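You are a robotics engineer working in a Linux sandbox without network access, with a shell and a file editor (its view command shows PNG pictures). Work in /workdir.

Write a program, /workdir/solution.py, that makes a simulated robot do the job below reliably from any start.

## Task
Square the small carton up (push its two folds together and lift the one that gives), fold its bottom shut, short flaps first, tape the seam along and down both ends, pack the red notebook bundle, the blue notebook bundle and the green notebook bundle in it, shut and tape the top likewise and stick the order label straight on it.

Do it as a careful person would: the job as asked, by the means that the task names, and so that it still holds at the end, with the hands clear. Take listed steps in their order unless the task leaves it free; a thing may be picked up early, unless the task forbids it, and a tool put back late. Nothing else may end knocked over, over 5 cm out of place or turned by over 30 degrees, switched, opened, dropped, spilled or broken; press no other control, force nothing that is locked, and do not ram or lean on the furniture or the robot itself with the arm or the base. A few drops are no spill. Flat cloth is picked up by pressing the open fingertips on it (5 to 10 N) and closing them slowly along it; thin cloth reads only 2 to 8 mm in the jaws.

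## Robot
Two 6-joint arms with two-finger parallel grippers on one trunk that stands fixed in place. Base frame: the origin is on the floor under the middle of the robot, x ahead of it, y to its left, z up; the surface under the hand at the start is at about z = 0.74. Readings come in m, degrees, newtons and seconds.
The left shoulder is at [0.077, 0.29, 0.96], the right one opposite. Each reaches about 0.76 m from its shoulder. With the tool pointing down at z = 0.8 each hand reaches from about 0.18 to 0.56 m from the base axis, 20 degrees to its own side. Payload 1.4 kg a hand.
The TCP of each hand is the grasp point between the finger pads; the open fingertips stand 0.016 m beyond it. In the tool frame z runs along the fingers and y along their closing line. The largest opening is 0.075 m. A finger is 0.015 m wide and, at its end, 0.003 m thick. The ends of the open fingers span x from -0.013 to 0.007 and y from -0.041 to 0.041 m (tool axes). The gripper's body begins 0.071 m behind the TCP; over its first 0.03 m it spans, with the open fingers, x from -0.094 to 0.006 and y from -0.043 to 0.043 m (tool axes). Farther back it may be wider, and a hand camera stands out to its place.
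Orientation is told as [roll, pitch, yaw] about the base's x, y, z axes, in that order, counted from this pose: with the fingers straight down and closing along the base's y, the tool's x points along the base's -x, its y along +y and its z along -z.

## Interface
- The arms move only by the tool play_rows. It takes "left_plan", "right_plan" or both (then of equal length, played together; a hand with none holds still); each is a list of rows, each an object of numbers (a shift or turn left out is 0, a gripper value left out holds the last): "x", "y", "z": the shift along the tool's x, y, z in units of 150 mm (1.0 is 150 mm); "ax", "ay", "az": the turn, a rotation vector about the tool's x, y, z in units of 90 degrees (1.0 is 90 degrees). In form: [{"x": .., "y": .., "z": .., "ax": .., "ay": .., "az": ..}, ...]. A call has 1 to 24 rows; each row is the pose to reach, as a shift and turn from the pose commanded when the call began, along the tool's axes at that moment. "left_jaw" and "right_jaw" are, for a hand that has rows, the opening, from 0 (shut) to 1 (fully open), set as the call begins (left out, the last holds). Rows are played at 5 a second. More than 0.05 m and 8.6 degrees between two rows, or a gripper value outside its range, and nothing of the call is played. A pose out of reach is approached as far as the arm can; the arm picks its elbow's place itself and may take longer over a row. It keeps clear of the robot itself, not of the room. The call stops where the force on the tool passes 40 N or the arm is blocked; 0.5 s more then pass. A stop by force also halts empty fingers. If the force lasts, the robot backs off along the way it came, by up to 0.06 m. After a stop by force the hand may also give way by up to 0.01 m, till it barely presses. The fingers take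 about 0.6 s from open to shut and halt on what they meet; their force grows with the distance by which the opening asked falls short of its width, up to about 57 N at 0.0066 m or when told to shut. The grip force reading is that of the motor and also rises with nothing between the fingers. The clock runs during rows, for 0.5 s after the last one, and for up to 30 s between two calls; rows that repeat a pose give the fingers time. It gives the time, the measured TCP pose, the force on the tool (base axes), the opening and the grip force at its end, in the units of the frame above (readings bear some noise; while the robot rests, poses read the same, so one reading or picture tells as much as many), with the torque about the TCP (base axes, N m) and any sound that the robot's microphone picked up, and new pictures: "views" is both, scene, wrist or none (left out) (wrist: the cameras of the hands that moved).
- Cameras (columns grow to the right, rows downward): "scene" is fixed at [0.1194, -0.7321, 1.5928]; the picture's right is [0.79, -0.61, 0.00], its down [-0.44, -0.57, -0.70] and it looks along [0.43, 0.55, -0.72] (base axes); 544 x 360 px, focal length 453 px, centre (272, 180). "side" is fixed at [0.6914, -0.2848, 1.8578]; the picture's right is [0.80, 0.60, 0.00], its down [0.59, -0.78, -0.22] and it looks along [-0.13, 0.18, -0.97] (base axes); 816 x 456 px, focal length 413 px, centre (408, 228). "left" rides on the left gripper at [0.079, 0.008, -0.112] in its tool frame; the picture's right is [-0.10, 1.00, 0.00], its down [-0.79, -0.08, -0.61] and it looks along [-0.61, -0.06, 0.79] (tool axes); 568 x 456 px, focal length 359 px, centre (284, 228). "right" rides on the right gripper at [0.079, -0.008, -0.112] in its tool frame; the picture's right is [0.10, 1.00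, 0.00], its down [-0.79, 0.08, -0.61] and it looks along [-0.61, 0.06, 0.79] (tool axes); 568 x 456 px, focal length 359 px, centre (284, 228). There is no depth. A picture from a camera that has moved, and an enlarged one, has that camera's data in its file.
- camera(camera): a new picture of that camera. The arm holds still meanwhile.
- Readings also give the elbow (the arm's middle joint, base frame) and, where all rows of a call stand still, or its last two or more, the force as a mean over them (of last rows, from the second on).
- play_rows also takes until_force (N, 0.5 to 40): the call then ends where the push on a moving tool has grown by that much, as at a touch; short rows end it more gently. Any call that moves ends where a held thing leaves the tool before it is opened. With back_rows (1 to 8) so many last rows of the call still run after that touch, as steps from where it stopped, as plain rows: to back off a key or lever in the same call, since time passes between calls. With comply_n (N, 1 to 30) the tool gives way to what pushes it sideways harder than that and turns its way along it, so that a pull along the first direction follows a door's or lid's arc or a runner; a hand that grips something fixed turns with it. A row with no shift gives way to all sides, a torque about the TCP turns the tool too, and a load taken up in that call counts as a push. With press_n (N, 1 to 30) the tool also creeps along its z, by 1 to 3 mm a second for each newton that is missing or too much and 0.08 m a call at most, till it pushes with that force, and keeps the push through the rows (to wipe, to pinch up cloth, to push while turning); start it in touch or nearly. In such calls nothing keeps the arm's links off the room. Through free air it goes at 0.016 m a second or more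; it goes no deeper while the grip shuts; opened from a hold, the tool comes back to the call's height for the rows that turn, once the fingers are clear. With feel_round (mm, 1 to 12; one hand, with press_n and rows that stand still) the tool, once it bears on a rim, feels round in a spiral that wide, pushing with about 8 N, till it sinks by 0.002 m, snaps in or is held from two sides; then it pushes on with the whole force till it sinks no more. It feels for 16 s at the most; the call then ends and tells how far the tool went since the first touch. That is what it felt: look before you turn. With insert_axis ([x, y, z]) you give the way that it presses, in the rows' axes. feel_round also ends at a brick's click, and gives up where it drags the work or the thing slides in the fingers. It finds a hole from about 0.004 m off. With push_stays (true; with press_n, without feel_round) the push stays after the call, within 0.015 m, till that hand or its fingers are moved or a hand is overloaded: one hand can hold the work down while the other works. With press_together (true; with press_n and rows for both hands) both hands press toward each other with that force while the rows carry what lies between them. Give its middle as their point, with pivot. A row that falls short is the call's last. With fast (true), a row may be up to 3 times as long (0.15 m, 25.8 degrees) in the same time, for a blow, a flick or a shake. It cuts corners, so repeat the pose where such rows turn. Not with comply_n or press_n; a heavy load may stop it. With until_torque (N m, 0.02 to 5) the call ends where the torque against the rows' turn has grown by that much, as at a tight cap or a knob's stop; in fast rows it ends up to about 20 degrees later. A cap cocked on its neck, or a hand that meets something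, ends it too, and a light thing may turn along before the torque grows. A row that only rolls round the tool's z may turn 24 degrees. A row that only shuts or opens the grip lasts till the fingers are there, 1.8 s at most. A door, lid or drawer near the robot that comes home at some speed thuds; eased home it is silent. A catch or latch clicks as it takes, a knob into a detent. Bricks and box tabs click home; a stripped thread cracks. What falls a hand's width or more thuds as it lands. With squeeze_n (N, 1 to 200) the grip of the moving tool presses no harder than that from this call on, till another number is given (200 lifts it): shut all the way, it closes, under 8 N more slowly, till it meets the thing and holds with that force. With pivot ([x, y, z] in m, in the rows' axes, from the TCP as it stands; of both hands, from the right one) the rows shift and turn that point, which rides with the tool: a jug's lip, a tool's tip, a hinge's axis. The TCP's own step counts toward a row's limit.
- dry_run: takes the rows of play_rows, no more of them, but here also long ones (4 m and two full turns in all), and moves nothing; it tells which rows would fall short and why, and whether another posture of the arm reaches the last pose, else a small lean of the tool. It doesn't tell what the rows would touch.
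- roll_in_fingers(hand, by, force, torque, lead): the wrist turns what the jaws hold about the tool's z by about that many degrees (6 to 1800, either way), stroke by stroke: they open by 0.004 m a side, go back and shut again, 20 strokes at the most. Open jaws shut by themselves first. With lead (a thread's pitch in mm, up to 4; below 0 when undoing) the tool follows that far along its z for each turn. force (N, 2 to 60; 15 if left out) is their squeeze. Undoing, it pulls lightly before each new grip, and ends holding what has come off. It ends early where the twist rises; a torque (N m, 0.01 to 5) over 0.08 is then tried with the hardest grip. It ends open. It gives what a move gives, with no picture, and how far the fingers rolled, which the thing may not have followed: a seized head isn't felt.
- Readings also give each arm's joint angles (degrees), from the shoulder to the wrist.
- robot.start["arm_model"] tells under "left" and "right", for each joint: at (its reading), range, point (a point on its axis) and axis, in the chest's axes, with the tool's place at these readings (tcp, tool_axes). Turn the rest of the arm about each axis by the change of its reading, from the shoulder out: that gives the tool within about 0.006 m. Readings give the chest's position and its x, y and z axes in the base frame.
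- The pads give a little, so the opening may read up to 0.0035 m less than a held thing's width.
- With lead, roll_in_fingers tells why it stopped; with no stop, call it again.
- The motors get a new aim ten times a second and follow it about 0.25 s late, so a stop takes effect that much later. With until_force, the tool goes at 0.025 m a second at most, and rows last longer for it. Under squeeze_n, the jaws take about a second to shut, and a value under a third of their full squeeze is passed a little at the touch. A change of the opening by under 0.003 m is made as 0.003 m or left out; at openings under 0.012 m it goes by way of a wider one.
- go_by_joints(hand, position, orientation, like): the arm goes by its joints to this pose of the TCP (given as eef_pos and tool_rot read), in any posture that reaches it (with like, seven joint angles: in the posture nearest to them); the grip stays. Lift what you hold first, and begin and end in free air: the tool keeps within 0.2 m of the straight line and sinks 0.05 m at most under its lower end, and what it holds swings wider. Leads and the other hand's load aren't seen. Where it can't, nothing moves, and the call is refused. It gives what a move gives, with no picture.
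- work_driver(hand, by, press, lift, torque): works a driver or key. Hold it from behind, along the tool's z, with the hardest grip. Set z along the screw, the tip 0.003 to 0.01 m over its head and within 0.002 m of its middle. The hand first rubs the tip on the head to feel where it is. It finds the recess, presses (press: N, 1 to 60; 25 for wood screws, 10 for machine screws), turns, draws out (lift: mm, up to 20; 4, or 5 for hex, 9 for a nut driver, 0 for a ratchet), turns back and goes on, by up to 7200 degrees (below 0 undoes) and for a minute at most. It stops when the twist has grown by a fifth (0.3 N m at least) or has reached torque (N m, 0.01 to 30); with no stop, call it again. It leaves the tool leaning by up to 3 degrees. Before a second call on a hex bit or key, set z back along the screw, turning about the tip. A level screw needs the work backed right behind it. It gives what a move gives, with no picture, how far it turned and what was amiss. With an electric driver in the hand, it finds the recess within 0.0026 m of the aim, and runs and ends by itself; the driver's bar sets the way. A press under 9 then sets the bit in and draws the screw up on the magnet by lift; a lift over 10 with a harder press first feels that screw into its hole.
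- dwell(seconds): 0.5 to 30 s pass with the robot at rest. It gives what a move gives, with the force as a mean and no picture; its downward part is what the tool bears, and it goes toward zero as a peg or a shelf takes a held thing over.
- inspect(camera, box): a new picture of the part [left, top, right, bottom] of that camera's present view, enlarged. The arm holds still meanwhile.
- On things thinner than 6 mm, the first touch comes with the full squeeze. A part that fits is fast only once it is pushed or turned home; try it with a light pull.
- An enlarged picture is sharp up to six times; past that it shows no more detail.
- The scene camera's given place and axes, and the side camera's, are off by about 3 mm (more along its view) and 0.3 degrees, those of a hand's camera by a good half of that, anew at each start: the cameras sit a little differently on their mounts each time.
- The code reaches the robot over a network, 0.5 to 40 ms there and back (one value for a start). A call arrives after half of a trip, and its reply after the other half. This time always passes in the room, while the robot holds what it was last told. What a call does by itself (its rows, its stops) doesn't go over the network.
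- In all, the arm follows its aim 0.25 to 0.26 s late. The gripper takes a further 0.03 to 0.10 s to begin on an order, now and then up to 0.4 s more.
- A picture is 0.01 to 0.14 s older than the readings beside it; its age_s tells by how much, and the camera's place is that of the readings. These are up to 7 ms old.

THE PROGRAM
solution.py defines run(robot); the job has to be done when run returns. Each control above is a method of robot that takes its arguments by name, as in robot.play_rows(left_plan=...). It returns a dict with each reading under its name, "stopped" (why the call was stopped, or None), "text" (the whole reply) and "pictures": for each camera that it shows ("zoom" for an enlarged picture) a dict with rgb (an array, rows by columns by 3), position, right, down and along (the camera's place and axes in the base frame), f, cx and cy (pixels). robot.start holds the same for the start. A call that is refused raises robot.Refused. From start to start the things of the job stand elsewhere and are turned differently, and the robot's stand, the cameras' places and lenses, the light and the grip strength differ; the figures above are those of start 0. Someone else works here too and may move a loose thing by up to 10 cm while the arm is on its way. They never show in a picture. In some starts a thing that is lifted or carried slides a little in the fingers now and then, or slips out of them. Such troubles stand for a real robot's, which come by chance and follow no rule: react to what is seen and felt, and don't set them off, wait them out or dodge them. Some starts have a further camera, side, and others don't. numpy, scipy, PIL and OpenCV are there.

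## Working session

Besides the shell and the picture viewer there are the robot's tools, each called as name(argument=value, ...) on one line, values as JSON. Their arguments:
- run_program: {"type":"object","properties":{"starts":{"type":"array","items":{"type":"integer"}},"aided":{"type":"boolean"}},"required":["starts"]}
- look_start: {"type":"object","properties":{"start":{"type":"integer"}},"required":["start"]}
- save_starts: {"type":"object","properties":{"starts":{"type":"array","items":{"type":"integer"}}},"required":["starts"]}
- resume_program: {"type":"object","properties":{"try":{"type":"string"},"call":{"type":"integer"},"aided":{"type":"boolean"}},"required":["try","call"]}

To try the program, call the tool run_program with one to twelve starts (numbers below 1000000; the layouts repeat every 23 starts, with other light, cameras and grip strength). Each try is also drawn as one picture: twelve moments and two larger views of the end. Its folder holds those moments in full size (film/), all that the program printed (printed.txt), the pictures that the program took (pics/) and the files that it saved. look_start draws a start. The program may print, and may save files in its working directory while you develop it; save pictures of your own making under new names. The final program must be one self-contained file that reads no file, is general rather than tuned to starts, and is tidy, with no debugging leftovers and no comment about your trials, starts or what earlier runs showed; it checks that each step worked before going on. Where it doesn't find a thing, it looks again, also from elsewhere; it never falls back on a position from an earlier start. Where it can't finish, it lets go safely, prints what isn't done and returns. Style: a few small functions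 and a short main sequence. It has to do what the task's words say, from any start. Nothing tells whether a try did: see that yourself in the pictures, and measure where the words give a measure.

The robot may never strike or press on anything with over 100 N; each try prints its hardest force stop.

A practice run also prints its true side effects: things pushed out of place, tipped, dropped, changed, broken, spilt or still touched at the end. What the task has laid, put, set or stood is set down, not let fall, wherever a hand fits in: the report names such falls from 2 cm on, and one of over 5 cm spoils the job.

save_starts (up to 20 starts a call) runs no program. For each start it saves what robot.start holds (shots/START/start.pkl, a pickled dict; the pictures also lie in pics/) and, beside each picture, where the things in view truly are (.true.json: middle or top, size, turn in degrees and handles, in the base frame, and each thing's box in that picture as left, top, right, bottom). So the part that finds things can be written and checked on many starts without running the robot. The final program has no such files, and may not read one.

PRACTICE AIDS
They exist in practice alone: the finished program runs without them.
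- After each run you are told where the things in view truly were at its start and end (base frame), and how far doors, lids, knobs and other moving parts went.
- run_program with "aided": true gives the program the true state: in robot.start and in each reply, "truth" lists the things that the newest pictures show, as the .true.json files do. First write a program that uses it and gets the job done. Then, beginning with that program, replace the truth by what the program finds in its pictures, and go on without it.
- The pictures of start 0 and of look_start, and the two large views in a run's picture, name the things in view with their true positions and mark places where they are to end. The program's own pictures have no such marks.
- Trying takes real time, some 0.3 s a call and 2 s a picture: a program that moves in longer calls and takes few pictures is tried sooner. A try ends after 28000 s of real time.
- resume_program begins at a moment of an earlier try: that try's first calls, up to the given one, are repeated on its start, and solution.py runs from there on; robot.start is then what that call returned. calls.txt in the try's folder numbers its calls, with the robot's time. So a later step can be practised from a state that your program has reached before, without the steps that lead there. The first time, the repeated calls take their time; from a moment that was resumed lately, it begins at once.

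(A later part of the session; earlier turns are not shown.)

View /tmp/m.png

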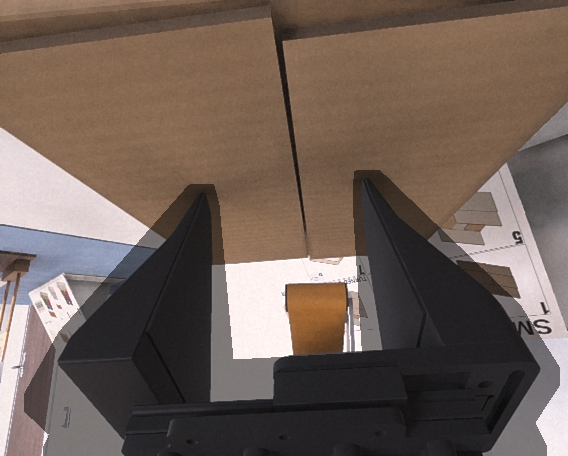

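```bash
cd /workdir && ls && ls dev src && wc -l src/*.py && cat dev/stubs.py && cat dev/b.py && cat dev/final.py
```

```text
dev
last.sh
mont.py
pics
runs
shots
solution.py
src
start0
dev:
all.sh
b.py
base.py
cal.py
cal2.py
draw.py
ed.py
fake.py
fake2.py
final.py
fl.py
gl.sh
h.py
harness.py
lib.py
long.py
long2.py
mk.py
off.py
reb.py
short.py
sq.py
stage.py
stubs.py
sum.sh
tapehead.py
tl.sh
turn.py
tv.py
tw.py
v.py

src:
1_core.py
2_shapes.py
3_vision.py
4_find.py
5_stage.py
6_carton.py
7_shut.py
8_tape.py
9_pack.py
  355 src/1_core.py
   57 src/2_shapes.py
  214 src/3_vision.py
  202 src/4_find.py
  222 src/5_stage.py
  275 src/6_carton.py
   99 src/7_shut.py
  198 src/8_tape.py
  164 src/9_pack.py
 1786 total
def calibrate(eyes, views, flat): return flat, 0
def circle_views(job, name, target): return []
GUNS={14:(.863,-.605,16),18:(.663,-.456,10),21:(.584,-.587,-7),22:(.713,-.666,21),2:(.615,-.603,10),5:(.628,-.72,-6),9:(.627,-.696,-6)}
def fit_flat(views):
    if JOB.flat: return np.r_[JOB.flat.p[:2],JOB.flat.yaw],1
    T=TAP.start['truth']; t=next(t for t in T if t['name']=='small carton left wall'); b=next(t for t in T if t['name']=='small carton back wall'); u=unit(np.subtract(t['centre'],b['centre']))
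    return np.r_[(t['centre']-.11*u)[:2],heading(u)-90],1
def sight_gun(job,target,turn):
    t=tr('red tape gun'); look_down(job,'right',target,turn)
    if JOB.gun is not None: return (JOB.gun if abs(JOB.gun.p[2]-.769)<.002 else tgun(0)),1
    return on_table(*GUNS.get(TAP.r.n) or (np.r_[(t['handles'][0]-rot(Z,t['yaw'])@[-.23,.0435,0])[:2],t['yaw']] if t else GUNS[2]),GUN_HEIGHT),1
def fit_label(view): t=tr('order label'); return Sighting(on_table(*t['centre'][:2],t['yaw']+90,LABEL_HEIGHT),1)
def fit_bundle(view,c):
    if c in JOB.bundles: return Sighting(JOB.bundles[c],1)
    B=[t for t in TAP.start['truth'] if t['name']=='notebook bundle']+[dict(centre=[.35,.33],yaw=90),dict(centre=[.5,.33],yaw=90)]; t=B[list(BUNDLE_COLOURS).index(c)]; return Sighting(on_table(*t['centre'][:2],t['yaw']+90,BUNDLE_HEIGHT),1)
def table_edge(views,n,*a): return {14:(.385,.39),22:(.288,.286),9:(.234,.29)}.get(TAP.r.n,(.235,.34))[int(n[1])]
def find_carton(job,guess,*stances):
    job.stance=upper,lower,lying=(stances or [job.stance])[0]
    globals()['SHAPE']=block((-.136,.136),(-.114,.114),(0,.168)) if lying else block((-.084,.084),(-.114,.114),(0,.112+.08*cos(lower)+.08*cos(min(upper))))
    job.carton=on_table(*guess.p[:2],guess.yaw)
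    carton_views(job,guess.p+.09*Z); job.skew=0; return 1
def tape_seen(job): return True
Eyes.take=lambda s,n:None
Eyes.enlarged=lambda s,*a:[]
Hands.grip0=Hands.grip
def grip(s,name,w,**k): return s.grip0(name,w or (.0435 if name=='left' else .021),**k) if {'pick','right_gun'} & {f.name for f in traceback.extract_stack()} else s.grip0(name,w,**k)
Hands.grip=grip
GUNB = np.array([(0, 0, n, .014) for n in (-.016, .016)] + [(-.03, .018, 0, .028), (-.103, .063, 0, .056)] + [(a, .0435, 0, .018) for a in (-.17, -.2, -.23, -.255, -.278)])
pick0=pick
def pick(job,name,aim,width,opening,still,*a): return pick0(job,name,aim,width,opening,lambda v:True,*a)
class NoView:
    def shows(s,c): pass
Eyes.take=lambda s,n:NoView()
def blobs(*a): return JOB.carton.at([(0,y,0) for y in (-.052,0,.056)])[:,:2]
def gunlog(tag): pass
RNG=np.random.default_rng(0)
def tgun(t): return on_table(RNG.uniform(.4,.58),RNG.uniform(-.6,-.42),RNG.uniform(0,360),.029)@Pose(ZERO,rot(X,180*RNG.integers(2)))@Pose(-GUN_MIDDLE)
def label_on_feeder(job): return job.hands.left.width>.01
def label_seen(*a): return True
"""b.py [run mark] < body : writes the dev solution.py and runs the kinematic stand-in (env START, V, NOFAKE)"""
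import sys,glob,pickle,os,subprocess
res=None; st=os.environ.get('START','2')
if len(sys.argv)>1:
    d=glob.glob('/workdir/runs/'+sys.argv[1]+('*' if '_' not in sys.argv[1] else ''))[0]; st=d.split('start')[1]; res=d+'/state_%s.pkl'%(sys.argv[2] if len(sys.argv)>2 else 'end')
    t=pickle.load(open(res,'rb'))[0]; L=[l.split() for l in open(d+'/calls.txt') if l[0].isdigit()]
    print('resume',os.path.basename(d),[l[0] for l in L if float(l[1])<=t+.15][-1])
src=''.join(open(f).read() for f in sorted(glob.glob('/workdir/src/*.py')))
open('/workdir/solution.py','w').write(src+open('/workdir/dev/harness.py').read()+'RESUME = %r\n'%res+sys.stdin.read())
if not os.environ.get('NOFAKE'): subprocess.run(['python3','/workdir/dev/fake2.py',str(int(st)%23)])
"""writes the final solution.py: the sources without development calls"""
import glob,re
src=''.join(open(f).read() for f in sorted(glob.glob('/workdir/src/*.py')))
src=re.sub(r'^ +(log|mark|gunrep|gunlog)\(.*\n','',src,flags=re.M)
src=re.sub(r'^ +self\.heard .*\n','',src,flags=re.M)
compile(src,'s','exec'); open('/workdir/solution.py','w').write(src); print(src.count('\n'),'lines')
```

```bash
cd /workdir && cat src/8_tape.py src/9_pack.py
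```

```text
# ---------------------------------------------------------------- taping

END = HALF_LENGTH + ROLLER
TAPE_HALF_WIDTH = 0.024
TAPING_GRIP = gun_grip(0.19, 20, 180)


def taping_place(job):
    """Where the right hand can roll the gun along the whole seam, clear of the label feeder."""
    place = work_place(job, 0.47, -0.125, 52)
    return place.shifted(1.3 * min(0, place.local(job.label.at(FEEDER))[:, 0].min() - 0.1) * Y)


def rolling(lid, along, height, lean, ahead=0.0, down=0.0):
    """The aim that has the gun's roller in line with the seam and its handle leaning ahead."""
    gun = axes(-X, -cos(lean) * Z - sin(lean) * Y)
    return lid @ Pose(np.array([0, along, height]), gun @ TAPING_GRIP.R, ahead * Y - down * Z)


def astride_seam(lid, down, height=0.006):
    """The aim at which the left hand has one finger on each long flap."""
    return lid @ Pose(np.array([0, 0.03, height]), from_end(1, 32), -down * Z)


def beside_seam(lid, down, height=0.004):
    return lid @ Pose(np.array([0.06, 0.05, height]), pointing(-55, -35, -82), -down * Z)


def bring_gun(job, lid):
    """Takes the gun to the far end of the seam, and lines its roller up as the left hand's camera sees it."""
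    hands, arm = job.hands, job.hands.right
    take_gun(job, job.gun @ TAPING_GRIP)
    arm.carry(FINGERTIP + TAPING_GRIP.local(GUN_ROLLER), arm.weight, arm.weight_at)
    hands.go(right=gun_way(job, lid) + [rolling(lid, -END - 0.02, 0.012, 2)])
    view = job.eyes.take("left")
    places = np.arange(-0.04, 0.04, 0.001)
    edges = band_edges(view, arm.now.p + 0.008 * Z + np.outer(places, lid.R[:, 0]), lid.R[:, 0], np.arange(0.002, 0.012, 0.002))
    gunrep('pic %.0f %.2f' % (1e3 * places[np.argmax(edges)], edges.max()), lid)
    if edges.max() > 0.25:
        arm.carry(arm.point + places[np.argmax(edges)] * lid.R[:, 0] @ arm.now.R, arm.weight, arm.weight_at)
    hands.go(right=rolling(lid, -END - 0.02, -0.06, 2))
    hands.settle("right")


def band_edges(view, middles, across, margins):
    """By how much a band as wide as the tape, at each of these middles, is more strongly coloured than what is beside it."""
    inner, outer = (view.sample(abs(view.tint), middles[:, None] + np.outer(np.outer((-1, 1), TAPE_HALF_WIDTH + side * margins), across))
                    for side in (-1, 1))
    return np.nan_to_num(inner - outer).mean(1)


def gun_way(job, lid):
    """Aims for the roller that keep the gun low over the table, from its stand till it is upright by the carton."""
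    def turned(yaw, pitch):
        middle = work_place(job, 0.43, lid.p[1] - 0.38, yaw, inset=0.07)
        return middle @ Pose((0.065 + 0.12 * sin(pitch)) * Z, rot(Y, pitch)) @ Pose(-GUN_MIDDLE)

    guns = job.gun.shifted(0.035 * Z), turned(70, 0), turned(110, 22), turned(170, 58), turned(lid.yaw + 165, 90)
    beside = rolling(lid @ Pose(-0.1 * X), -END - 0.035, TABLE + 0.06 - lid.p[2], 8)
    return [gun @ Pose(GUN_ROLLER, TAPING_GRIP.R) for gun in guns] + [beside]


def lay_gun_down(job, lid):
    hands = job.hands
    hands.go(right=[rolling(lid, END + 0.05, 0.04, 15), rolling(lid, 0.05, 0.05, 10), rolling(lid @ Pose(-0.1 * X), -END - 0.035, 0.04, 8)]
             + gun_way(job, lid)[::-1])
    hands.right.carry(FINGERTIP, hands.right.weight, hands.right.weight_at)
    set_down(job, "right", job.gun @ TAPING_GRIP)


def hold_flaps_down(job):
    """Presses the long flaps down with the left hand. Tells where its camera then sees the lid."""
    lid = job.lid.shifted(0.002 * Z)
    job.hands.swing("left", astride_seam(lid, 0, 0.085), left_jaw=0.066)
    job.hands.settle("left")
    job.hands.go(left=[astride_seam(lid, 0, 0.045), astride_seam(lid, 5, 0.015), astride_seam(lid, 17)], step=0.01)
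    seam, sureness = fit_seam(job.eyes.take("left"), lid)
    log('seam %.2f' % sureness, 1e3 * lid.local(seam.p)[0], seam.yaw - lid.yaw, true_lid(lid))
    return seam if sureness > 0.4 else lid


def fit_seam(view, lid):
    """The lid, by the dark gap between its flaps or by the tape over it; and how sure that is."""
    def seam(aside, turn):
        return lid @ Pose(aside * X, rot(Z, turn))

    def score(guesses):
        places = np.array([(*place.p[:2], place.yaw) for place in starmap(seam, guesses)])
        return np.maximum(contrast(view, view.light, gap, places, height), contrast(view, abs(view.tint), band, places, height))

    stations, height = list(product(np.arange(-0.06, 0.1, 0.01), (-1, 1))), lid.p[2] - TABLE
    gap = np.array([[(side * 0.005, y, 0), (0, y, 0)] for y, side in stations])
    band = np.array([[(side * (TAPE_HALF_WIDTH + by), y, 0) for by in (-0.002, 0.002)] for y, side in stations])
    values, sureness = climb(score, block(np.arange(-0.025, 0.025, 0.001), np.arange(-8, 8, 0.5)), (0.0005, 0.25))
    return Sighting(seam(*values), sureness)


def roll_on_end(job, lid, side, heights, lean, aside):
    """Rolls tape along an end wall against the left hand, and follows the wall where it gives way. Tells where the lid then is.

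    aside: how far beside the seam to aim, as the arm yields sideways to its own push.
    """
    hands, holding = job.hands, job.hands.left.aim
    for height in heights:
        hands.go(holding.pushing(holding.push + 2.5 * side * lid.R[:, 1]),
                 rolling(lid @ Pose(aside * X), side * END, height, lean, -5.5 * side), step=0.008)
        gunrep('wall', lid)
        across, along, _ = lid.local(hands.right.now.p)
        aside -= 0.4 * across
        lid = lid @ Pose(side * np.clip(side * along - END, -0.012, 0) * Y)
    hands.go(holding, rolling(lid, side * END, heights[-1], lean), step=0.008)
    return lid


def haul(hands, aim):
    """Takes the roller through the air, against the pull of the tape."""
    hands.go(right=aim, step=0.008)
    hands.go(right=aim.shifted(aim.p - hands.right.now.p), step=0.008)


def tape_first_end(job, lid):
    """Rolls tape up the far end and onto the seam. Tells where the lid then is."""
    hands = job.hands
    lid = roll_on_end(job, lid, -1, (-0.062, -0.038, -0.014), 2, -0.006)
    for along in (-0.102, -0.094, -0.086):
        hands.go(right=rolling(lid, -END, -0.008, 2))
        haul(hands, rolling(lid, -END, 0.018, 5))
        haul(hands, rolling(lid, along, 0.016, 8))
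        gunrep('over', lid)
        hands.go(right=rolling(lid, along, ROLLER, 8, 0.7, 7), step=0.008)
        gunrep('land', lid)
        if lid.local(hands.right.now.p)[2] > -0.003:
            hands.go(right=rolling(lid, -0.06, ROLLER, 2, 2, 7), step=0.008)
            gunrep('top', lid)
            return lid
    raise Failed("the tape gun does not get over the carton's edge")


def tape_seam_and_second_end(job, lid):
    """Steadies the carton beside the seam, rolls on along it and down the near end, and cuts the tape."""
    hands = job.hands
    hands.go(left=[astride_seam(lid, 0), astride_seam(lid, 0, 0.03)])
    hands.go(left=beside_seam(lid, 0, 0.03), left_jaw=0)
    hands.go(left=[beside_seam(lid, 0), beside_seam(lid, 16)], step=0.01)
    hands.go(right=[rolling(lid, 0.04, ROLLER, 15, 1.5, 7), rolling(lid, 0.098, ROLLER, 40, 0.5, 7.5)], step=0.012)
    gunrep('far', lid)
    hands.go(right=[rolling(lid, 0.105, ROLLER, 42), rolling(lid, END + 0.008, 0.012, 46), rolling(lid, END + 0.006, -0.025, 46)], step=0.006)
    gunrep('edge', lid)
    lid = roll_on_end(job, lid, 1, (-0.024, -0.038, -0.052, -0.066), 46, -0.013)
    aside = lid @ Pose(0.03 * X)
    hands.go(right=[rolling(lid, END + 0.02, -0.07, 32), rolling(aside, END + 0.09, -0.07, 15)], step=0.01)
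    gunrep('cut', lid)
    return lid


def tape_seen(job):
    """Whether the last views show a band of stronger colour along the seam and down both ends."""
    def band(view, middle, normal):
        card, left, right, more_card = view.sample(abs(view.tint), job.lid.at(middle + np.outer((-0.055, -0.008, 0.008, 0.055), X)))
        facing = unit(job.lid.local(view.pose.p) - middle) @ normal > 0.15
        return np.nan_to_num(min(left, right) - (card + more_card) / 2) * facing

    spots = [(along * Y, Z) for along in (-0.09, -0.03, 0.03, 0.09)]
    spots += [(HALF_LENGTH * end - depth * Z, end) for end in (-Y, Y) for depth in (0.02, 0.038)]
    log('tape', np.array([max(band(view, *spot) for view in job.views) for spot in spots]), job.hands.heard)
    return all(any(band(view, *spot) > 0.08 for view in job.views) for spot in spots)


def tape(job, afterward):
    """Tapes the upper seam, and turns the carton to where it is needed afterward."""
    for _ in range(4):
        move_carton(job, taping_place(job))
        mark('turned%d' % job.stance.lower)
        move_gun(job, gun_stand(job))
        lid = hold_flaps_down(job)
        with minding_gun(job):
            bring_gun(job, lid)
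            lid = tape_seam_and_second_end(job, tape_first_end(job, lid))
            lay_gun_down(job, lid)
        job.hands.go(left=[job.hands.left.aim.pushing(ZERO).shifted(up * Z) for up in (0, 0.11)])
        with suppress(Failed):
            move_gun(job, gun_stand(job))
        expect_carton(job, job.carton, job.stance._replace(upper=SHUT), job.stance._replace(upper=SPRUNG))
        if job.stance.upper == SHUT:
            move_carton(job, afterward)
            if tape_seen(job):
                return
    raise Failed("the tape does not hold")


def tape_bottom(job):
    tape(job, work_place(job, 0.37, -0.16))


def tape_top(job):
    tape(job, labelling_place(job))


# ---------------------------------------------------------------- packing

def stand_upright(job):
    """Tips the carton toward the robot, twice."""
    tip_over(job, Stance(SHUT, 0, lying=True), work_place(job, 0.44, -0.2), (-HALF_WIDTH, HALF_HEIGHT + FLAP), (0.126, 0, 0.144), (0, -55))
    tip_over(job, Stance(OPEN, 90), work_place(job, 0.40, -0.16), (-HALF_HEIGHT, HALF_WIDTH), (0.093, 0, 0.097), (0, -55))
    carry_by_flaps(job, work_place(job, 0.37, -0.035, inset=0.05))


def pack_bundles(job):
    rest(job, "right")
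    for colour, slot in zip(BUNDLE_COLOURS, (-0.052, 0.002, 0.056)):
        despite_slips(job, colour, partial(pack, slot=slot))
    expect_carton(job, job.carton)


def pack(job, colour, slot):
    """Stands a bundle across the carton, that far from its middle."""
    hands = job.hands

    def inside(along, lift):
        return bundle_grip(job.carton @ Pose(np.array([0, along, BUNDLE_HEIGHT + 0.008 + lift])))

    hands.go(left=hands.left.aim.shifted(0.22 * Z))
    hands.swing("left", inside(0.03, 0.215))
    hands.settle("left")
    hands.go(left=[inside(0.03, 0.14), inside(slot, 0.11)], step=0.015)
    hands.settle("left")
    set_down(job, "left", inside(slot, 0), 0.052)
    for along, lift in ((0.03, 0.17), (-0.01, 0.2)):
        hands.go(left=inside(along, lift))
        view = job.eyes.take("left")
        patches = blobs(view, view.shows(BUNDLE_COLOURS[colour]), BUNDLE_HEIGHT + 0.008)
        if np.any(norm(patches - job.carton.at(slot * Y)[:2]) < 0.05):
            del job.bundles[colour]
            return
    raise Failed(f"the {colour} bundle is not in the carton")


# ---------------------------------------------------------------- labelling

LABEL_SPOT = Pose(np.array([0.034, 0, 0.003]), rot(Z, -90))


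def labelling_place(job):
    """Where the carton is clear of the hand that takes the label."""
    return work_place(job, 0.41, min(-0.25, job.label.at([-0.16, -0.1, 0])[1] - 0.18), 10)


def label_grip(label, tilt=22):
    """The aim that has the label's near end between an upper and a lower finger."""
    return label @ Pose(-0.04 * X, axes(cos(tilt) * X - sin(tilt) * Z, Y))


def label_on_feeder(job):
    place, sureness = fit_label(job.eyes.take("left"))
    log('feeder', sureness, norm(place.p - job.label.p))
    return sureness > 0.6 and norm(place.p - job.label.p) < 0.03


def take_label(job):
    hands = job.hands
    for _ in range(3):
        label = find_label(job, job.label.p)
        aim, back = label_grip(label), -label.R[:, 0]
        above = aim.shifted(0.04 * back + 0.16 * Z)
        hands.swing("left", above, left_jaw=0.035)
        label_on_feeder(job)
        for away in (0.04, 0):
            hands.go(left=aim.shifted(away * back), step=0.015)
            hands.settle("left")
        hands.grip("left", 0)
        hands.go(left=aim.shifted(0.02 * back + 0.03 * Z), step=0.006)
        hands.go(left=above, step=0.012)
        if not label_on_feeder(job):
            return
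    raise Failed("the order label does not come off its feeder")


def on_label(spot, along, force=0.0, height=0.004):
    return spot @ Pose(np.array([along, 0, height]), rot(Z, 90) @ from_end(-1, 25), -force * Z)


def dabs(spot, places):
    return [on_label(spot, along, force, height) for along in places
            for force, height in ((0, 0.015), (0, 0.002), (7, 0.002), (7, 0.002), (0, 0.004), (0, 0.015))]


def stick_label(job, spot):
    """Lays the label on from its free end, holds it down with the right hand, lets go of it and presses it on."""
    hands = job.hands

    def laid(angle):
        return label_grip(spot @ Pose(0.097 * np.array([1 - cos(angle), 0, sin(angle)])))

    hands.swing("left", laid(38).shifted(0.05 * Z))
    hands.go(left=laid(38).shifted(0.015 * Z))
    hands.settle("left")
    hands.go(left=[laid(angle) for angle in (38, 28, 18, 7)], step=0.005)
    hands.swing("right", on_label(spot, 0.045, 0, 0.06), right_jaw=0.04)
    hands.go(right=dabs(spot, (0.045, 0.028))[:-2], step=0.008)
    hands.grip("left", 0.012)
    hands.go(left=laid(7).shifted(spot.R @ [-0.05, 0, 0.005]), step=0.004)
    hands.go(left=laid(7).shifted(spot.R @ [-0.14, 0, 0.08]))
    hands.go(right=[on_label(spot, 0.028, 0, 0.015)] + dabs(spot, (0.014, 0, -0.014, -0.028, -0.04, -0.052, 0.038, 0.052)), step=0.008)
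    hands.go(right=on_label(spot, 0.06, 0, 0.08))
    log('rubbed', tr('order label'))


def label_seen(job, spot):
    """Whether one of the last views shows a pale oblong that lies straight at the spot."""
    guesses = [*spot.p[:2], spot.yaw] + block(*[np.linspace(-0.03, 0.03, 11)] * 2, (-8, 0, 8))
    fits = [climb(partial(contrast, view, -abs(view.tint), across_rim(LABEL, (0.002, 0.005)), height=spot.p[2] - TABLE),
                  guesses, (0.003, 0.003, 2)) for view in job.views]
    log('labelled', [(round(wrap(place[2] - spot.yaw)), round(float(sureness), 2)) for place, sureness in fits])
    return any(sureness > 0.5 and abs(wrap(place[2] - spot.yaw)) < 5 for place, sureness in fits)


def label_carton(job):
    rest(job, "right")
    take_label(job)
    stick_label(job, job.lid @ LABEL_SPOT)
    expect_carton(job, job.carton)
    if not label_seen(job, job.lid @ LABEL_SPOT):
        raise Failed("the order label is not straight on the carton")


# ---------------------------------------------------------------- the job

def put_gun_back(job):
    rest(job, "left")
    move_gun(job, job.gun_home)
    rest(job, "right")


def let_go_safely(job):
    """Lowers what a hand still carries till it bears on something, and takes both hands away."""
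    for name in SIDE:
        arm = job.hands[name]
        with suppress(Failed, job.hands.robot.Refused):
            if arm.weight:
                job.hands.go(**{name: Pose(np.r_[arm.aim.p[:2], TABLE + 0.01], arm.aim.R)}, step=0.005, until_force=10)
        with suppress(Failed, job.hands.robot.Refused):
            let_go(job, name)


STEPS = ((survey, "finding the things"), (make_room, "making room"), (square_up, "squaring the carton up"),
         (stand_upside_down, "standing it on its head"), (shut_flaps, "folding its bottom"), (tape_bottom, "taping its bottom"),
         (stand_upright, "standing it upright"), (pack_bundles, "packing the bundles"), (shut_flaps, "folding its top"),
         (tape_top, "taping its top"), (label_carton, "labelling it"), (put_gun_back, "putting the tape gun back"))


def run(robot):
    job = Job(robot)
    for done, (step, _) in enumerate(STEPS):
        try:
            step(job)
        except (Failed, robot.Refused) as trouble:
            let_go_safely(job)
            print(f"Stopped: {trouble}. Not done: {', '.join(what for _, what in STEPS[done:])}.")
            return
    print("The carton is packed, taped and labelled.")
```

```bash
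cd /workdir && cat src/1_core.py src/2_shapes.py
```

```text
"""Makes up a small carton, packs three notebook bundles in it, tapes it shut and labels it.

Lengths are in metres, angles in degrees and forces in newtons.
"""
import re
from collections import namedtuple
from contextlib import contextmanager, suppress
from functools import partial
from itertools import product, starmap

import cv2
import numpy as np
from scipy import ndimage
from scipy.optimize import least_squares, lsq_linear
from scipy.spatial.transform import Rotation

X, Y, Z = np.eye(3)
ZERO = np.zeros(3)
SIDE = {"left": 1, "right": -1}
TABLE = 0.74
FINGERTIP = 0.014 * Z
WIDE = 0.075


class Failed(Exception):
    """A step did not work."""


class Slipped(Failed):
    """What a hand carried has left its fingers."""


# ---------------------------------------------------------------- geometry

def sin(angle):
    return np.sin(np.radians(angle))


def cos(angle):
    return np.cos(np.radians(angle))


def norm(v):
    return np.linalg.norm(v, axis=-1)


def unit(v):
    return np.asarray(v, float) / norm(v)


def heading(v):
    return np.degrees(np.arctan2(v[1], v[0]))


def wrap(angle, period=360):
    return (angle + period / 2) % period - period / 2


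def rot(axis, angle):
    return cv2.Rodrigues(np.radians(angle) * axis)[0]


def rotvec(R):
    return Rotation.from_matrix(R).as_rotvec(degrees=True)


def axes(z, x):
    """Axes with the given z, and x as near to the given one as can be."""
    y = unit(np.cross(z, x))
    return np.column_stack([np.cross(y, unit(z)), y, unit(z)])


def pointing(roll=0.0, pitch=0.0, yaw=0.0):
    """The axes of a tool that is turned from straight down about x, then y, then z."""
    return rot(Z, yaw) @ rot(Y, pitch) @ rot(X, roll) @ np.diag([-1.0, 1.0, -1.0])


class Pose(namedtuple("Pose", "p R push", defaults=(np.eye(3), ZERO))):
    """A place and its axes; as a hand's aim, also the force that the hand is to exert there."""

    def __matmul__(self, other):
        return Pose(self.at(other.p), self.R @ other.R, self.R @ other.push)

    def at(self, points):
        return self.p + np.asarray(points) @ self.R.T

    def local(self, points):
        return (np.asarray(points) - self.p) @ self.R

    def inverse(self):
        return Pose(self.local(ZERO), self.R.T)

    def shifted(self, by):
        return self._replace(p=self.p + np.asarray(by))

    def pushing(self, force):
        return self._replace(push=np.asarray(force, float))

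    def toward(self, other, t):
        return Pose(self.p + t * (other.p - self.p), self.R @ rot(rotvec(self.R.T @ other.R), t),
                    self.push + t * (other.push - self.push))

    def steps_to(self, other, length, angle):
        return max(norm(other.p - self.p) / length, norm(rotvec(self.R.T @ other.R)) / angle)

    @property
    def yaw(self):
        return heading(self.R[:, 0])


def on_table(x, y, yaw, height=0.0):
    return Pose(np.array([x, y, TABLE + height]), rot(Z, yaw))


def block(*spans):
    """The corners of a block that spans these x, y and z."""
    return np.array(list(product(*spans)), float)


def outline(corners):
    """The corners of a piece, and points on the lines between them."""
    return (corners[:, None] + 2 * corners).reshape(-1, 3) / 3


def outside(points, corners):
    """How far points lie outside a block (below zero inside it)."""
    over = np.maximum(corners.min(0) - points, points - corners.max(0))
    return norm(np.maximum(over, 0)) + np.minimum(over.max(-1), 0)


# ---------------------------------------------------------------- arms

class Arm:
    """One arm: its kinematics, the errors of its joints and what it has last been told.

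    Aims are those of its working point: the fingertip, or a point of the thing that it holds.
    """
    STIFFNESS = np.radians([50, 70, 70, 12, 9, 9])
    FRICTION_LAG = np.array([0.35, 0.55, 0.52, 0.65, 0.47, 0.37])
    PLAY = np.array([0.08, 0.08, 0.08, 0.2, 0.3, 0.3])
    JOINTS = [0, 1, 3, 4, 5, 6]
    STRAIGHT_ELBOW = 21
    USUAL = np.array([21, 36, 99, 45, 90, 21])

    def __init__(self, name, start):
        model, chest = start["arm_model"][name], np.array(start["chest position"])
        self.name = name
        self.rest, self.limits, points, hinges = (np.array(model[key], float)[self.JOINTS]
                                                  for key in ("at", "range", "point", "axis"))
        self.limits[2, 0] = self.STRAIGHT_ELBOW
        self.points, self.hinges = points + chest, hinges / norm(hinges)[:, None]
        self.rest_tool = Pose(model["tcp"] + chest, axes(model["tool_axes"][2], model["tool_axes"][0]))
        self.error, self.shift, self.camera_shift, self.lag = np.zeros(6), ZERO, ZERO, np.zeros(6)
        self.point, self.weight, self.weight_at, self.aim = FINGERTIP, 0.0, ZERO, self.rest_tool
        self.read(start)
        self.rebase()

    def chain(self, q):
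        """The tool's pose, and each joint's point and axis, at these joint angles."""
        link, points, hinges = Pose(self.shift), [], []
        for point, hinge, angle in zip(self.points, self.hinges, q - self.rest):
            points.append(link.at(point))
            hinges.append(link.R @ hinge)
            turn = link.R @ rot(hinge, angle)
            link = Pose(points[-1] - turn @ point, turn)
        return link @ self.rest_tool, np.array(points), np.array(hinges)

    def tool(self, q):
        return self.chain(q)[0]

    def working(self, q):
        return self.tool(q) @ Pose(self.point)

    def solve(self, aim, q, point=None, margin=3.0):
        """Joint angles near q that reach the aim; at a joint's limit its place counts before its axes."""
        low, high = self.limits.T + self.error + [[margin], [-margin]]
        weight = 0.2
        for _ in range(50):
            if np.any((q < low + 0.01) | (q > high - 0.01)):
                weight = 0.03
            tool, points, hinges = self.chain(q)
            place = tool.at(self.point if point is None else point)
            miss = np.r_[aim.p - place, weight * np.radians(rotvec(aim.R @ tool.R.T))]
            jacobian = np.vstack([np.cross(hinges, place - points).T, weight * hinges.T])
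            step = lsq_linear(np.vstack([jacobian, 0.017 * np.eye(6)]), np.degrees(np.r_[miss, np.zeros(6)]),
                              (low - q, high - q), method="bvls").x
            if abs(step).max() < 0.02:
                break
            q = q + step * min(1, 12 / abs(step).max())
        return q

    def posture(self, aim):
        """Joint angles for an aim, wherever the arm is now."""
        base = heading(aim.p - self.points[0]) * self.hinges[0, 2]
        tries = [self.solve(aim, np.array([base, 20, 95, 30, 90, roll])) for roll in (0, -80, 80)]
        return min(tries, key=lambda q: round(self.working(q).steps_to(aim, 0.002, 2)))

    def strain(self, aim):
        """How far an aim is out of reach, in millimetres or degrees."""
        return self.working(self.posture(aim)).steps_to(aim, 0.001, 1)

    def read(self, reply):
        self.reading = Pose(np.array(reply[self.name + "_eef_pos"]), pointing(*reply[self.name + "_tool_rot"]))
        self.motors = np.array(reply[self.name + "_joint angles"])[self.JOINTS]
        self.q = self.motors + self.error + self.flex(self.motors, self.aim.push)
        self.width = reply[self.name + "_width"]
        self.force = np.array(reply[self.name + "_force"])

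    def rebase(self):
        """After a stop, the robot counts rows from about where the hand is."""
        self.told, self.aim_q, self.aim = self.reading.shifted(self.shift), self.q, self.now
        self.told_q, self.trim, self.adrift = self.motors, np.zeros(6), True

    def anchor(self):
        """After a move through free air, what the hand is off its aim shows where rows truly count from."""
        self.told, self.adrift = self.tool(self.q) @ self.tool(self.aim_q).inverse() @ self.told, False
        self.told_q = self.solve(self.told, self.told_q, ZERO, margin=-5)

    def correct(self, error, miss, camera_shift):
        """Takes on the errors of the joints, of the tool's place over the table and of the camera's mount."""
        self.q, self.aim_q = self.q + error - self.error, self.aim_q + error - self.error
        self.shift = miss + self.tool(self.USUAL).p - self.tool(self.USUAL + error + self.flex(self.USUAL, ZERO)).p
        self.error, self.camera_shift = error, camera_shift
        self.told, self.aim = self.tool(self.told_q), self.working(self.aim_q)

    @property
    def now(self):
        return self.working(self.q)

    def carry(self, point=FINGERTIP, weight=0.0, weight_at=ZERO):
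        """Says what the hand holds, in the tool's axes; without arguments, nothing."""
        self.point, self.weight, self.weight_at, self.trim = point, weight, weight_at, np.zeros(6)
        self.aim = self.working(self.aim_q)

    def lead(self, q, push, own_weight=0.0):
        """How far ahead of q the soft joints have to be told, to bear their load and to push."""
        tool, points, hinges = self.chain(q)
        loads = ((self.point, push), (self.weight_at, self.weight * Z), ((-0.03, 0, -0.1), own_weight * Z))
        return sum(np.cross(hinges, tool.at(at) - points) @ force for at, force in loads) / self.STIFFNESS

    def flex(self, q, push):
        """How far the gears give beyond what the motors read, by bending and by their play."""
        lead = self.lead(q, push, own_weight=7.0)
        return -0.05 * lead - self.PLAY * np.tanh(3 * lead * self.STIFFNESS)

    def orders(self, aims):
        """For each aim: itself, its joint angles, the lag by friction and the joint angles to ask for."""
        q, lag = self.aim_q, self.lag
        for aim in aims:
            before, q = q, self.solve(aim, q)
            if self.working(q).steps_to(aim, 0.008, 45) > 1:
                raise Failed(f"the {self.name} hand cannot reach {aim.p.round(2)}")
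            lag = np.clip(lag + 4 * (q - before), -self.FRICTION_LAG, self.FRICTION_LAG)
            asked = q - self.error - self.flex(q, aim.push) + lag + self.trim + self.lead(q, aim.push)
            yield aim, q, lag, np.clip(asked, self.limits[:, 0] + 1.5, self.limits[:, 1] - 1.5)

    def row(self, asked):
        change = self.told.inverse() @ self.tool(asked)
        values = np.r_[change.p / 0.15, rotvec(change.R) / 90]
        return dict(zip(("x", "y", "z", "ax", "ay", "az"), values.tolist()))


class Hands:
    """Moves the two arms."""

    def __init__(self, robot):
        self.robot = robot
        self.left, self.right = Arm("left", robot.start), Arm("right", robot.start)
        self.heard = ""

    def __getitem__(self, name):
        return getattr(self, name)

    def go(self, left=None, right=None, step=0.03, wait=0, left_jaw=None, right_jaw=None, **options):
        """Moves through an aim or a list of aims a hand; jaws are openings. False if it was stopped."""
        ways = {arm: [arm.aim] + ([way] if isinstance(way, Pose) else list(way))
                for arm, way in ((self.left, left), (self.right, right)) if way is not None}
        aims = {arm: [] for arm in ways}
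        for k in range(1, min(map(len, ways.values()))):
            count = int(max(max(way[k - 1].steps_to(way[k], step, 7), norm(way[k].push - way[k - 1].push) / 2.5)
                            for way in ways.values()) * 0.999) + 1
            for arm, way in ways.items():
                aims[arm] += [way[k - 1].toward(way[k], (i + 1) / count) for i in range(count)]
        jaws = {"left_jaw": left_jaw, "right_jaw": right_jaw}
        options.update({key: float(width / WIDE) for key, width in jaws.items() if width is not None})
        orders = {arm: list(arm.orders(way + way[-1:] * wait)) for arm, way in aims.items()}
        while all(orders.values()):
            orders = self.subdivide(orders)
            played = self.play({arm: rows[:24] for arm, rows in orders.items()}, options)
            if played is None:
                return False
            orders = {arm: rows[played:] for arm, rows in orders.items()}
        return True

    @staticmethod
    def subdivide(orders):
        """Puts in more rows where the step between two is longer than the robot takes."""
        rows, last = {arm: [] for arm in orders}, {arm: arm.told_q for arm in orders}
        for together in zip(*orders.values()):
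            count = int(max(arm.tool(last[arm]).steps_to(arm.tool(order[3]), 0.044, 7.7)
                            for arm, order in zip(orders, together))) + 1
            for arm, order in zip(orders, together):
                rows[arm] += [(*order[:3], q) for q in np.linspace(last[arm], order[3], count + 1)[1:]]
                last[arm] = order[3]
        return rows

    def play(self, orders, options):
        """Tells how many rows are done; nothing if the arms cannot go on."""
        plans = {arm.name + "_plan": [arm.row(order[3]) for order in rows] for arm, rows in orders.items()}
        reply = self.robot.play_rows(**plans, **options)
        self.heard += reply.get("heard") or ""
        for arm, rows in orders.items():
            arm.aim, arm.aim_q, arm.lag, arm.told_q = rows[-1]
            arm.told = arm.tool(arm.told_q)
        short = re.search(r"out of reach.*?rows? (\d+)", reply["text"])
        cut_short = reply["stopped"] or short
        for arm in (self.left, self.right):
            arm.read(reply)
            if cut_short:
                arm.rebase()
        for arm in orders:
            if arm.weight and arm.width < 0.008:
                arm.carry()
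                raise Slipped(f"something slipped out of the {arm.name} hand")
        if not cut_short:
            return len(rows)
        if "left the tool" in reply["text"]:
            return int(re.search(r"stopped in row (\d+)", reply["text"])[1]) - 1
        if short and "stopped in row" not in reply["text"]:
            return int(short[1])

    def both(self, pairs, **options):
        return self.go(*zip(*pairs), **options)

    def swing(self, name, aim, **options):
        """Goes to an aim through free air, each joint turning evenly."""
        arm = self[name]
        goal = arm.posture(aim)
        way = np.linspace(arm.aim_q, goal, int(abs(goal - arm.aim_q).max() / 5) + 2)[1:]
        arm.trim = np.zeros(6)
        if self.go(**{name: [arm.working(q) for q in way]}, **{"step": 0.04, **options}) and arm.adrift and len(way) > 2:
            arm.anchor()

    def grip(self, name, width, **options):
        """Sets the jaws where the hand is, and tells the opening that they come to."""
        self.go(**{name: self[name].aim, name + "_jaw": width}, wait=3, **options)
        return self[name].width

    def settle(self, name):
        """In free air, takes out what the hand is still off its aim."""
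        arm = self[name]
        for _ in range(3):
            if arm.now.steps_to(arm.working(arm.aim_q), 0.0015, 1.0) > 1:
                arm.trim = arm.trim + np.clip(0.8 * (arm.aim_q - arm.q), -3, 3)
                self.go(**{name: arm.aim})


# ---------------------------------------------------------------- shapes

FLAT_CARTON = [block((-0.1335, 0.1335), (-0.028, 0.188), (0, 0.0035)), block((-0.056, 0.056), (-0.1915, 0.1915), (0.002, 0.007)),
               block((-0.1335, 0.1335), (-0.188, 0.028), (0.006, 0.012)), block((-0.130, 0.130), (-0.188, 0.188), (0.003, 0.009))]
HALF_WIDTH, HALF_LENGTH, HALF_HEIGHT, FLAP = 0.0835, 0.1135, 0.056, 0.08
MOUTH = block((-0.076, 0.076), (-0.106, 0.106), (HALF_HEIGHT + FLAP - 0.006,))
UNDER_LID = block((-HALF_WIDTH, HALF_WIDTH), (-HALF_LENGTH, HALF_LENGTH), (-0.2, 0.03))
ROBOT_STAND = block((-0.06, 0.18), (-0.42, 0.42), (0.82, 0.893))
BUNDLE_HEIGHT, LABEL_HEIGHT, GUN_HEIGHT = 0.093, 0.075, 0.029
BUNDLE = block((-0.0635, 0.0635), (-0.022, 0.022), (-BUNDLE_HEIGHT, 0))
LABEL = block((-0.057, 0.057), (-0.038, 0.038), (0,))
FEEDER = block((-0.057, 0.086), (-0.06, 0.06), (-0.075, 0))
GUN_HANDLE = block((-0.29, -0.163), (0.0335, 0.0535), (-0.016, 0.016))
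GUN_ROLLER, GUN_HUB, GUN_MIDDLE, GUN_TAIL = np.array([(0.003, 0.009, 0), (-0.103, 0.063, 0), (-0.125, 0.05, 0), (-0.24, 0.0435, 0)])
ROLLER = 0.0125
GUN_ROLL, GUN_TIP = (hub + [(radius * cos(a), radius * sin(a), z) for a in range(0, 360, 20) for z in (-0.024, 0.024)]
                     for hub, radius in ((GUN_HUB, 0.054), (GUN_ROLLER, ROLLER)))
GUN_PLATE = np.array([(x, y, -0.028) for x, y in ((-0.179, 0.025), (-0.179, 0.08), (-0.074, 0.08), (0.005, 0.013), (0, 0.005))])
GUN_NOSE = block((-0.06, 0.013), (-0.013, 0.035), (-0.029, 0.029))


def carton_plates(skew, upper, lower):
    """Walls and flaps about the carton's middle: x across it, y along the seam.

    upper: how far the front, left, back and right flaps are folded in; lower: those beneath.
    """
    posts = np.array([(a * HALF_WIDTH * cos(skew), b * HALF_LENGTH + a * HALF_WIDTH * sin(skew), 0)
                      for a, b in ((-1, -1), (-1, 1), (1, 1), (1, -1), (-1, -1))])
    plates = []
    for k, angle in enumerate(upper):
        edge = posts[k:k + 2]
        along = unit(edge[1] - edge[0])
        plates.append(np.vstack([edge + HALF_HEIGHT * Z, edge - HALF_HEIGHT * Z]))
        for up, fold in ((Z, angle), (-Z, lower)):
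            hinge = edge + np.outer([0.005, -0.005], along) + up * (HALF_HEIGHT - 0.004 * (k % 2))
            plates.append(np.vstack([hinge, hinge + FLAP * (cos(fold) * up + sin(fold) * np.cross(along, Z))]))
    return plates


def hand_parts(width):
    """The fingers, body and camera of a hand as convex pieces, in the tool's axes."""
    finger = np.vstack([block((-0.005, 0.005), (0, 0.003), (0.016,)), block((-0.02,), (0, 0.007), (-0.006,)),
                        block((-0.094, 0.007), (-0.002, 0.023), (-0.055, -0.071))]) + width / 2 * Y
    return [finger, finger * [1, -1, 1], block((-0.094, 0.006), (-0.046, 0.046), (-0.065, -0.105)),
            block((-0.076, -0.012), (-0.032, 0.032), (-0.105, -0.16)),
            block((0, 0.07), (-0.012, 0.012), (-0.118, -0.132)), block((0.066, 0.107), (-0.024, 0.024), (-0.103, -0.145))]


def arm_parts(arm, q, width):
    """The hand and the links of an arm as convex pieces, from the fingers to the shoulder."""
    tool, joints, hinges = arm.chain(q)
    links = [Pose(joints[k], axes(joints[k + 1] - joints[k], hinges[k])).at(
        block((-half, half), (-half, half), (-half, norm(joints[k + 1] - joints[k]) + half)))
        for k, half in ((4, 0.036), (3, 0.036), (2, 0.046), (1, 0.046))]
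    return [tool.at(part) for part in hand_parts(width)] + links
```

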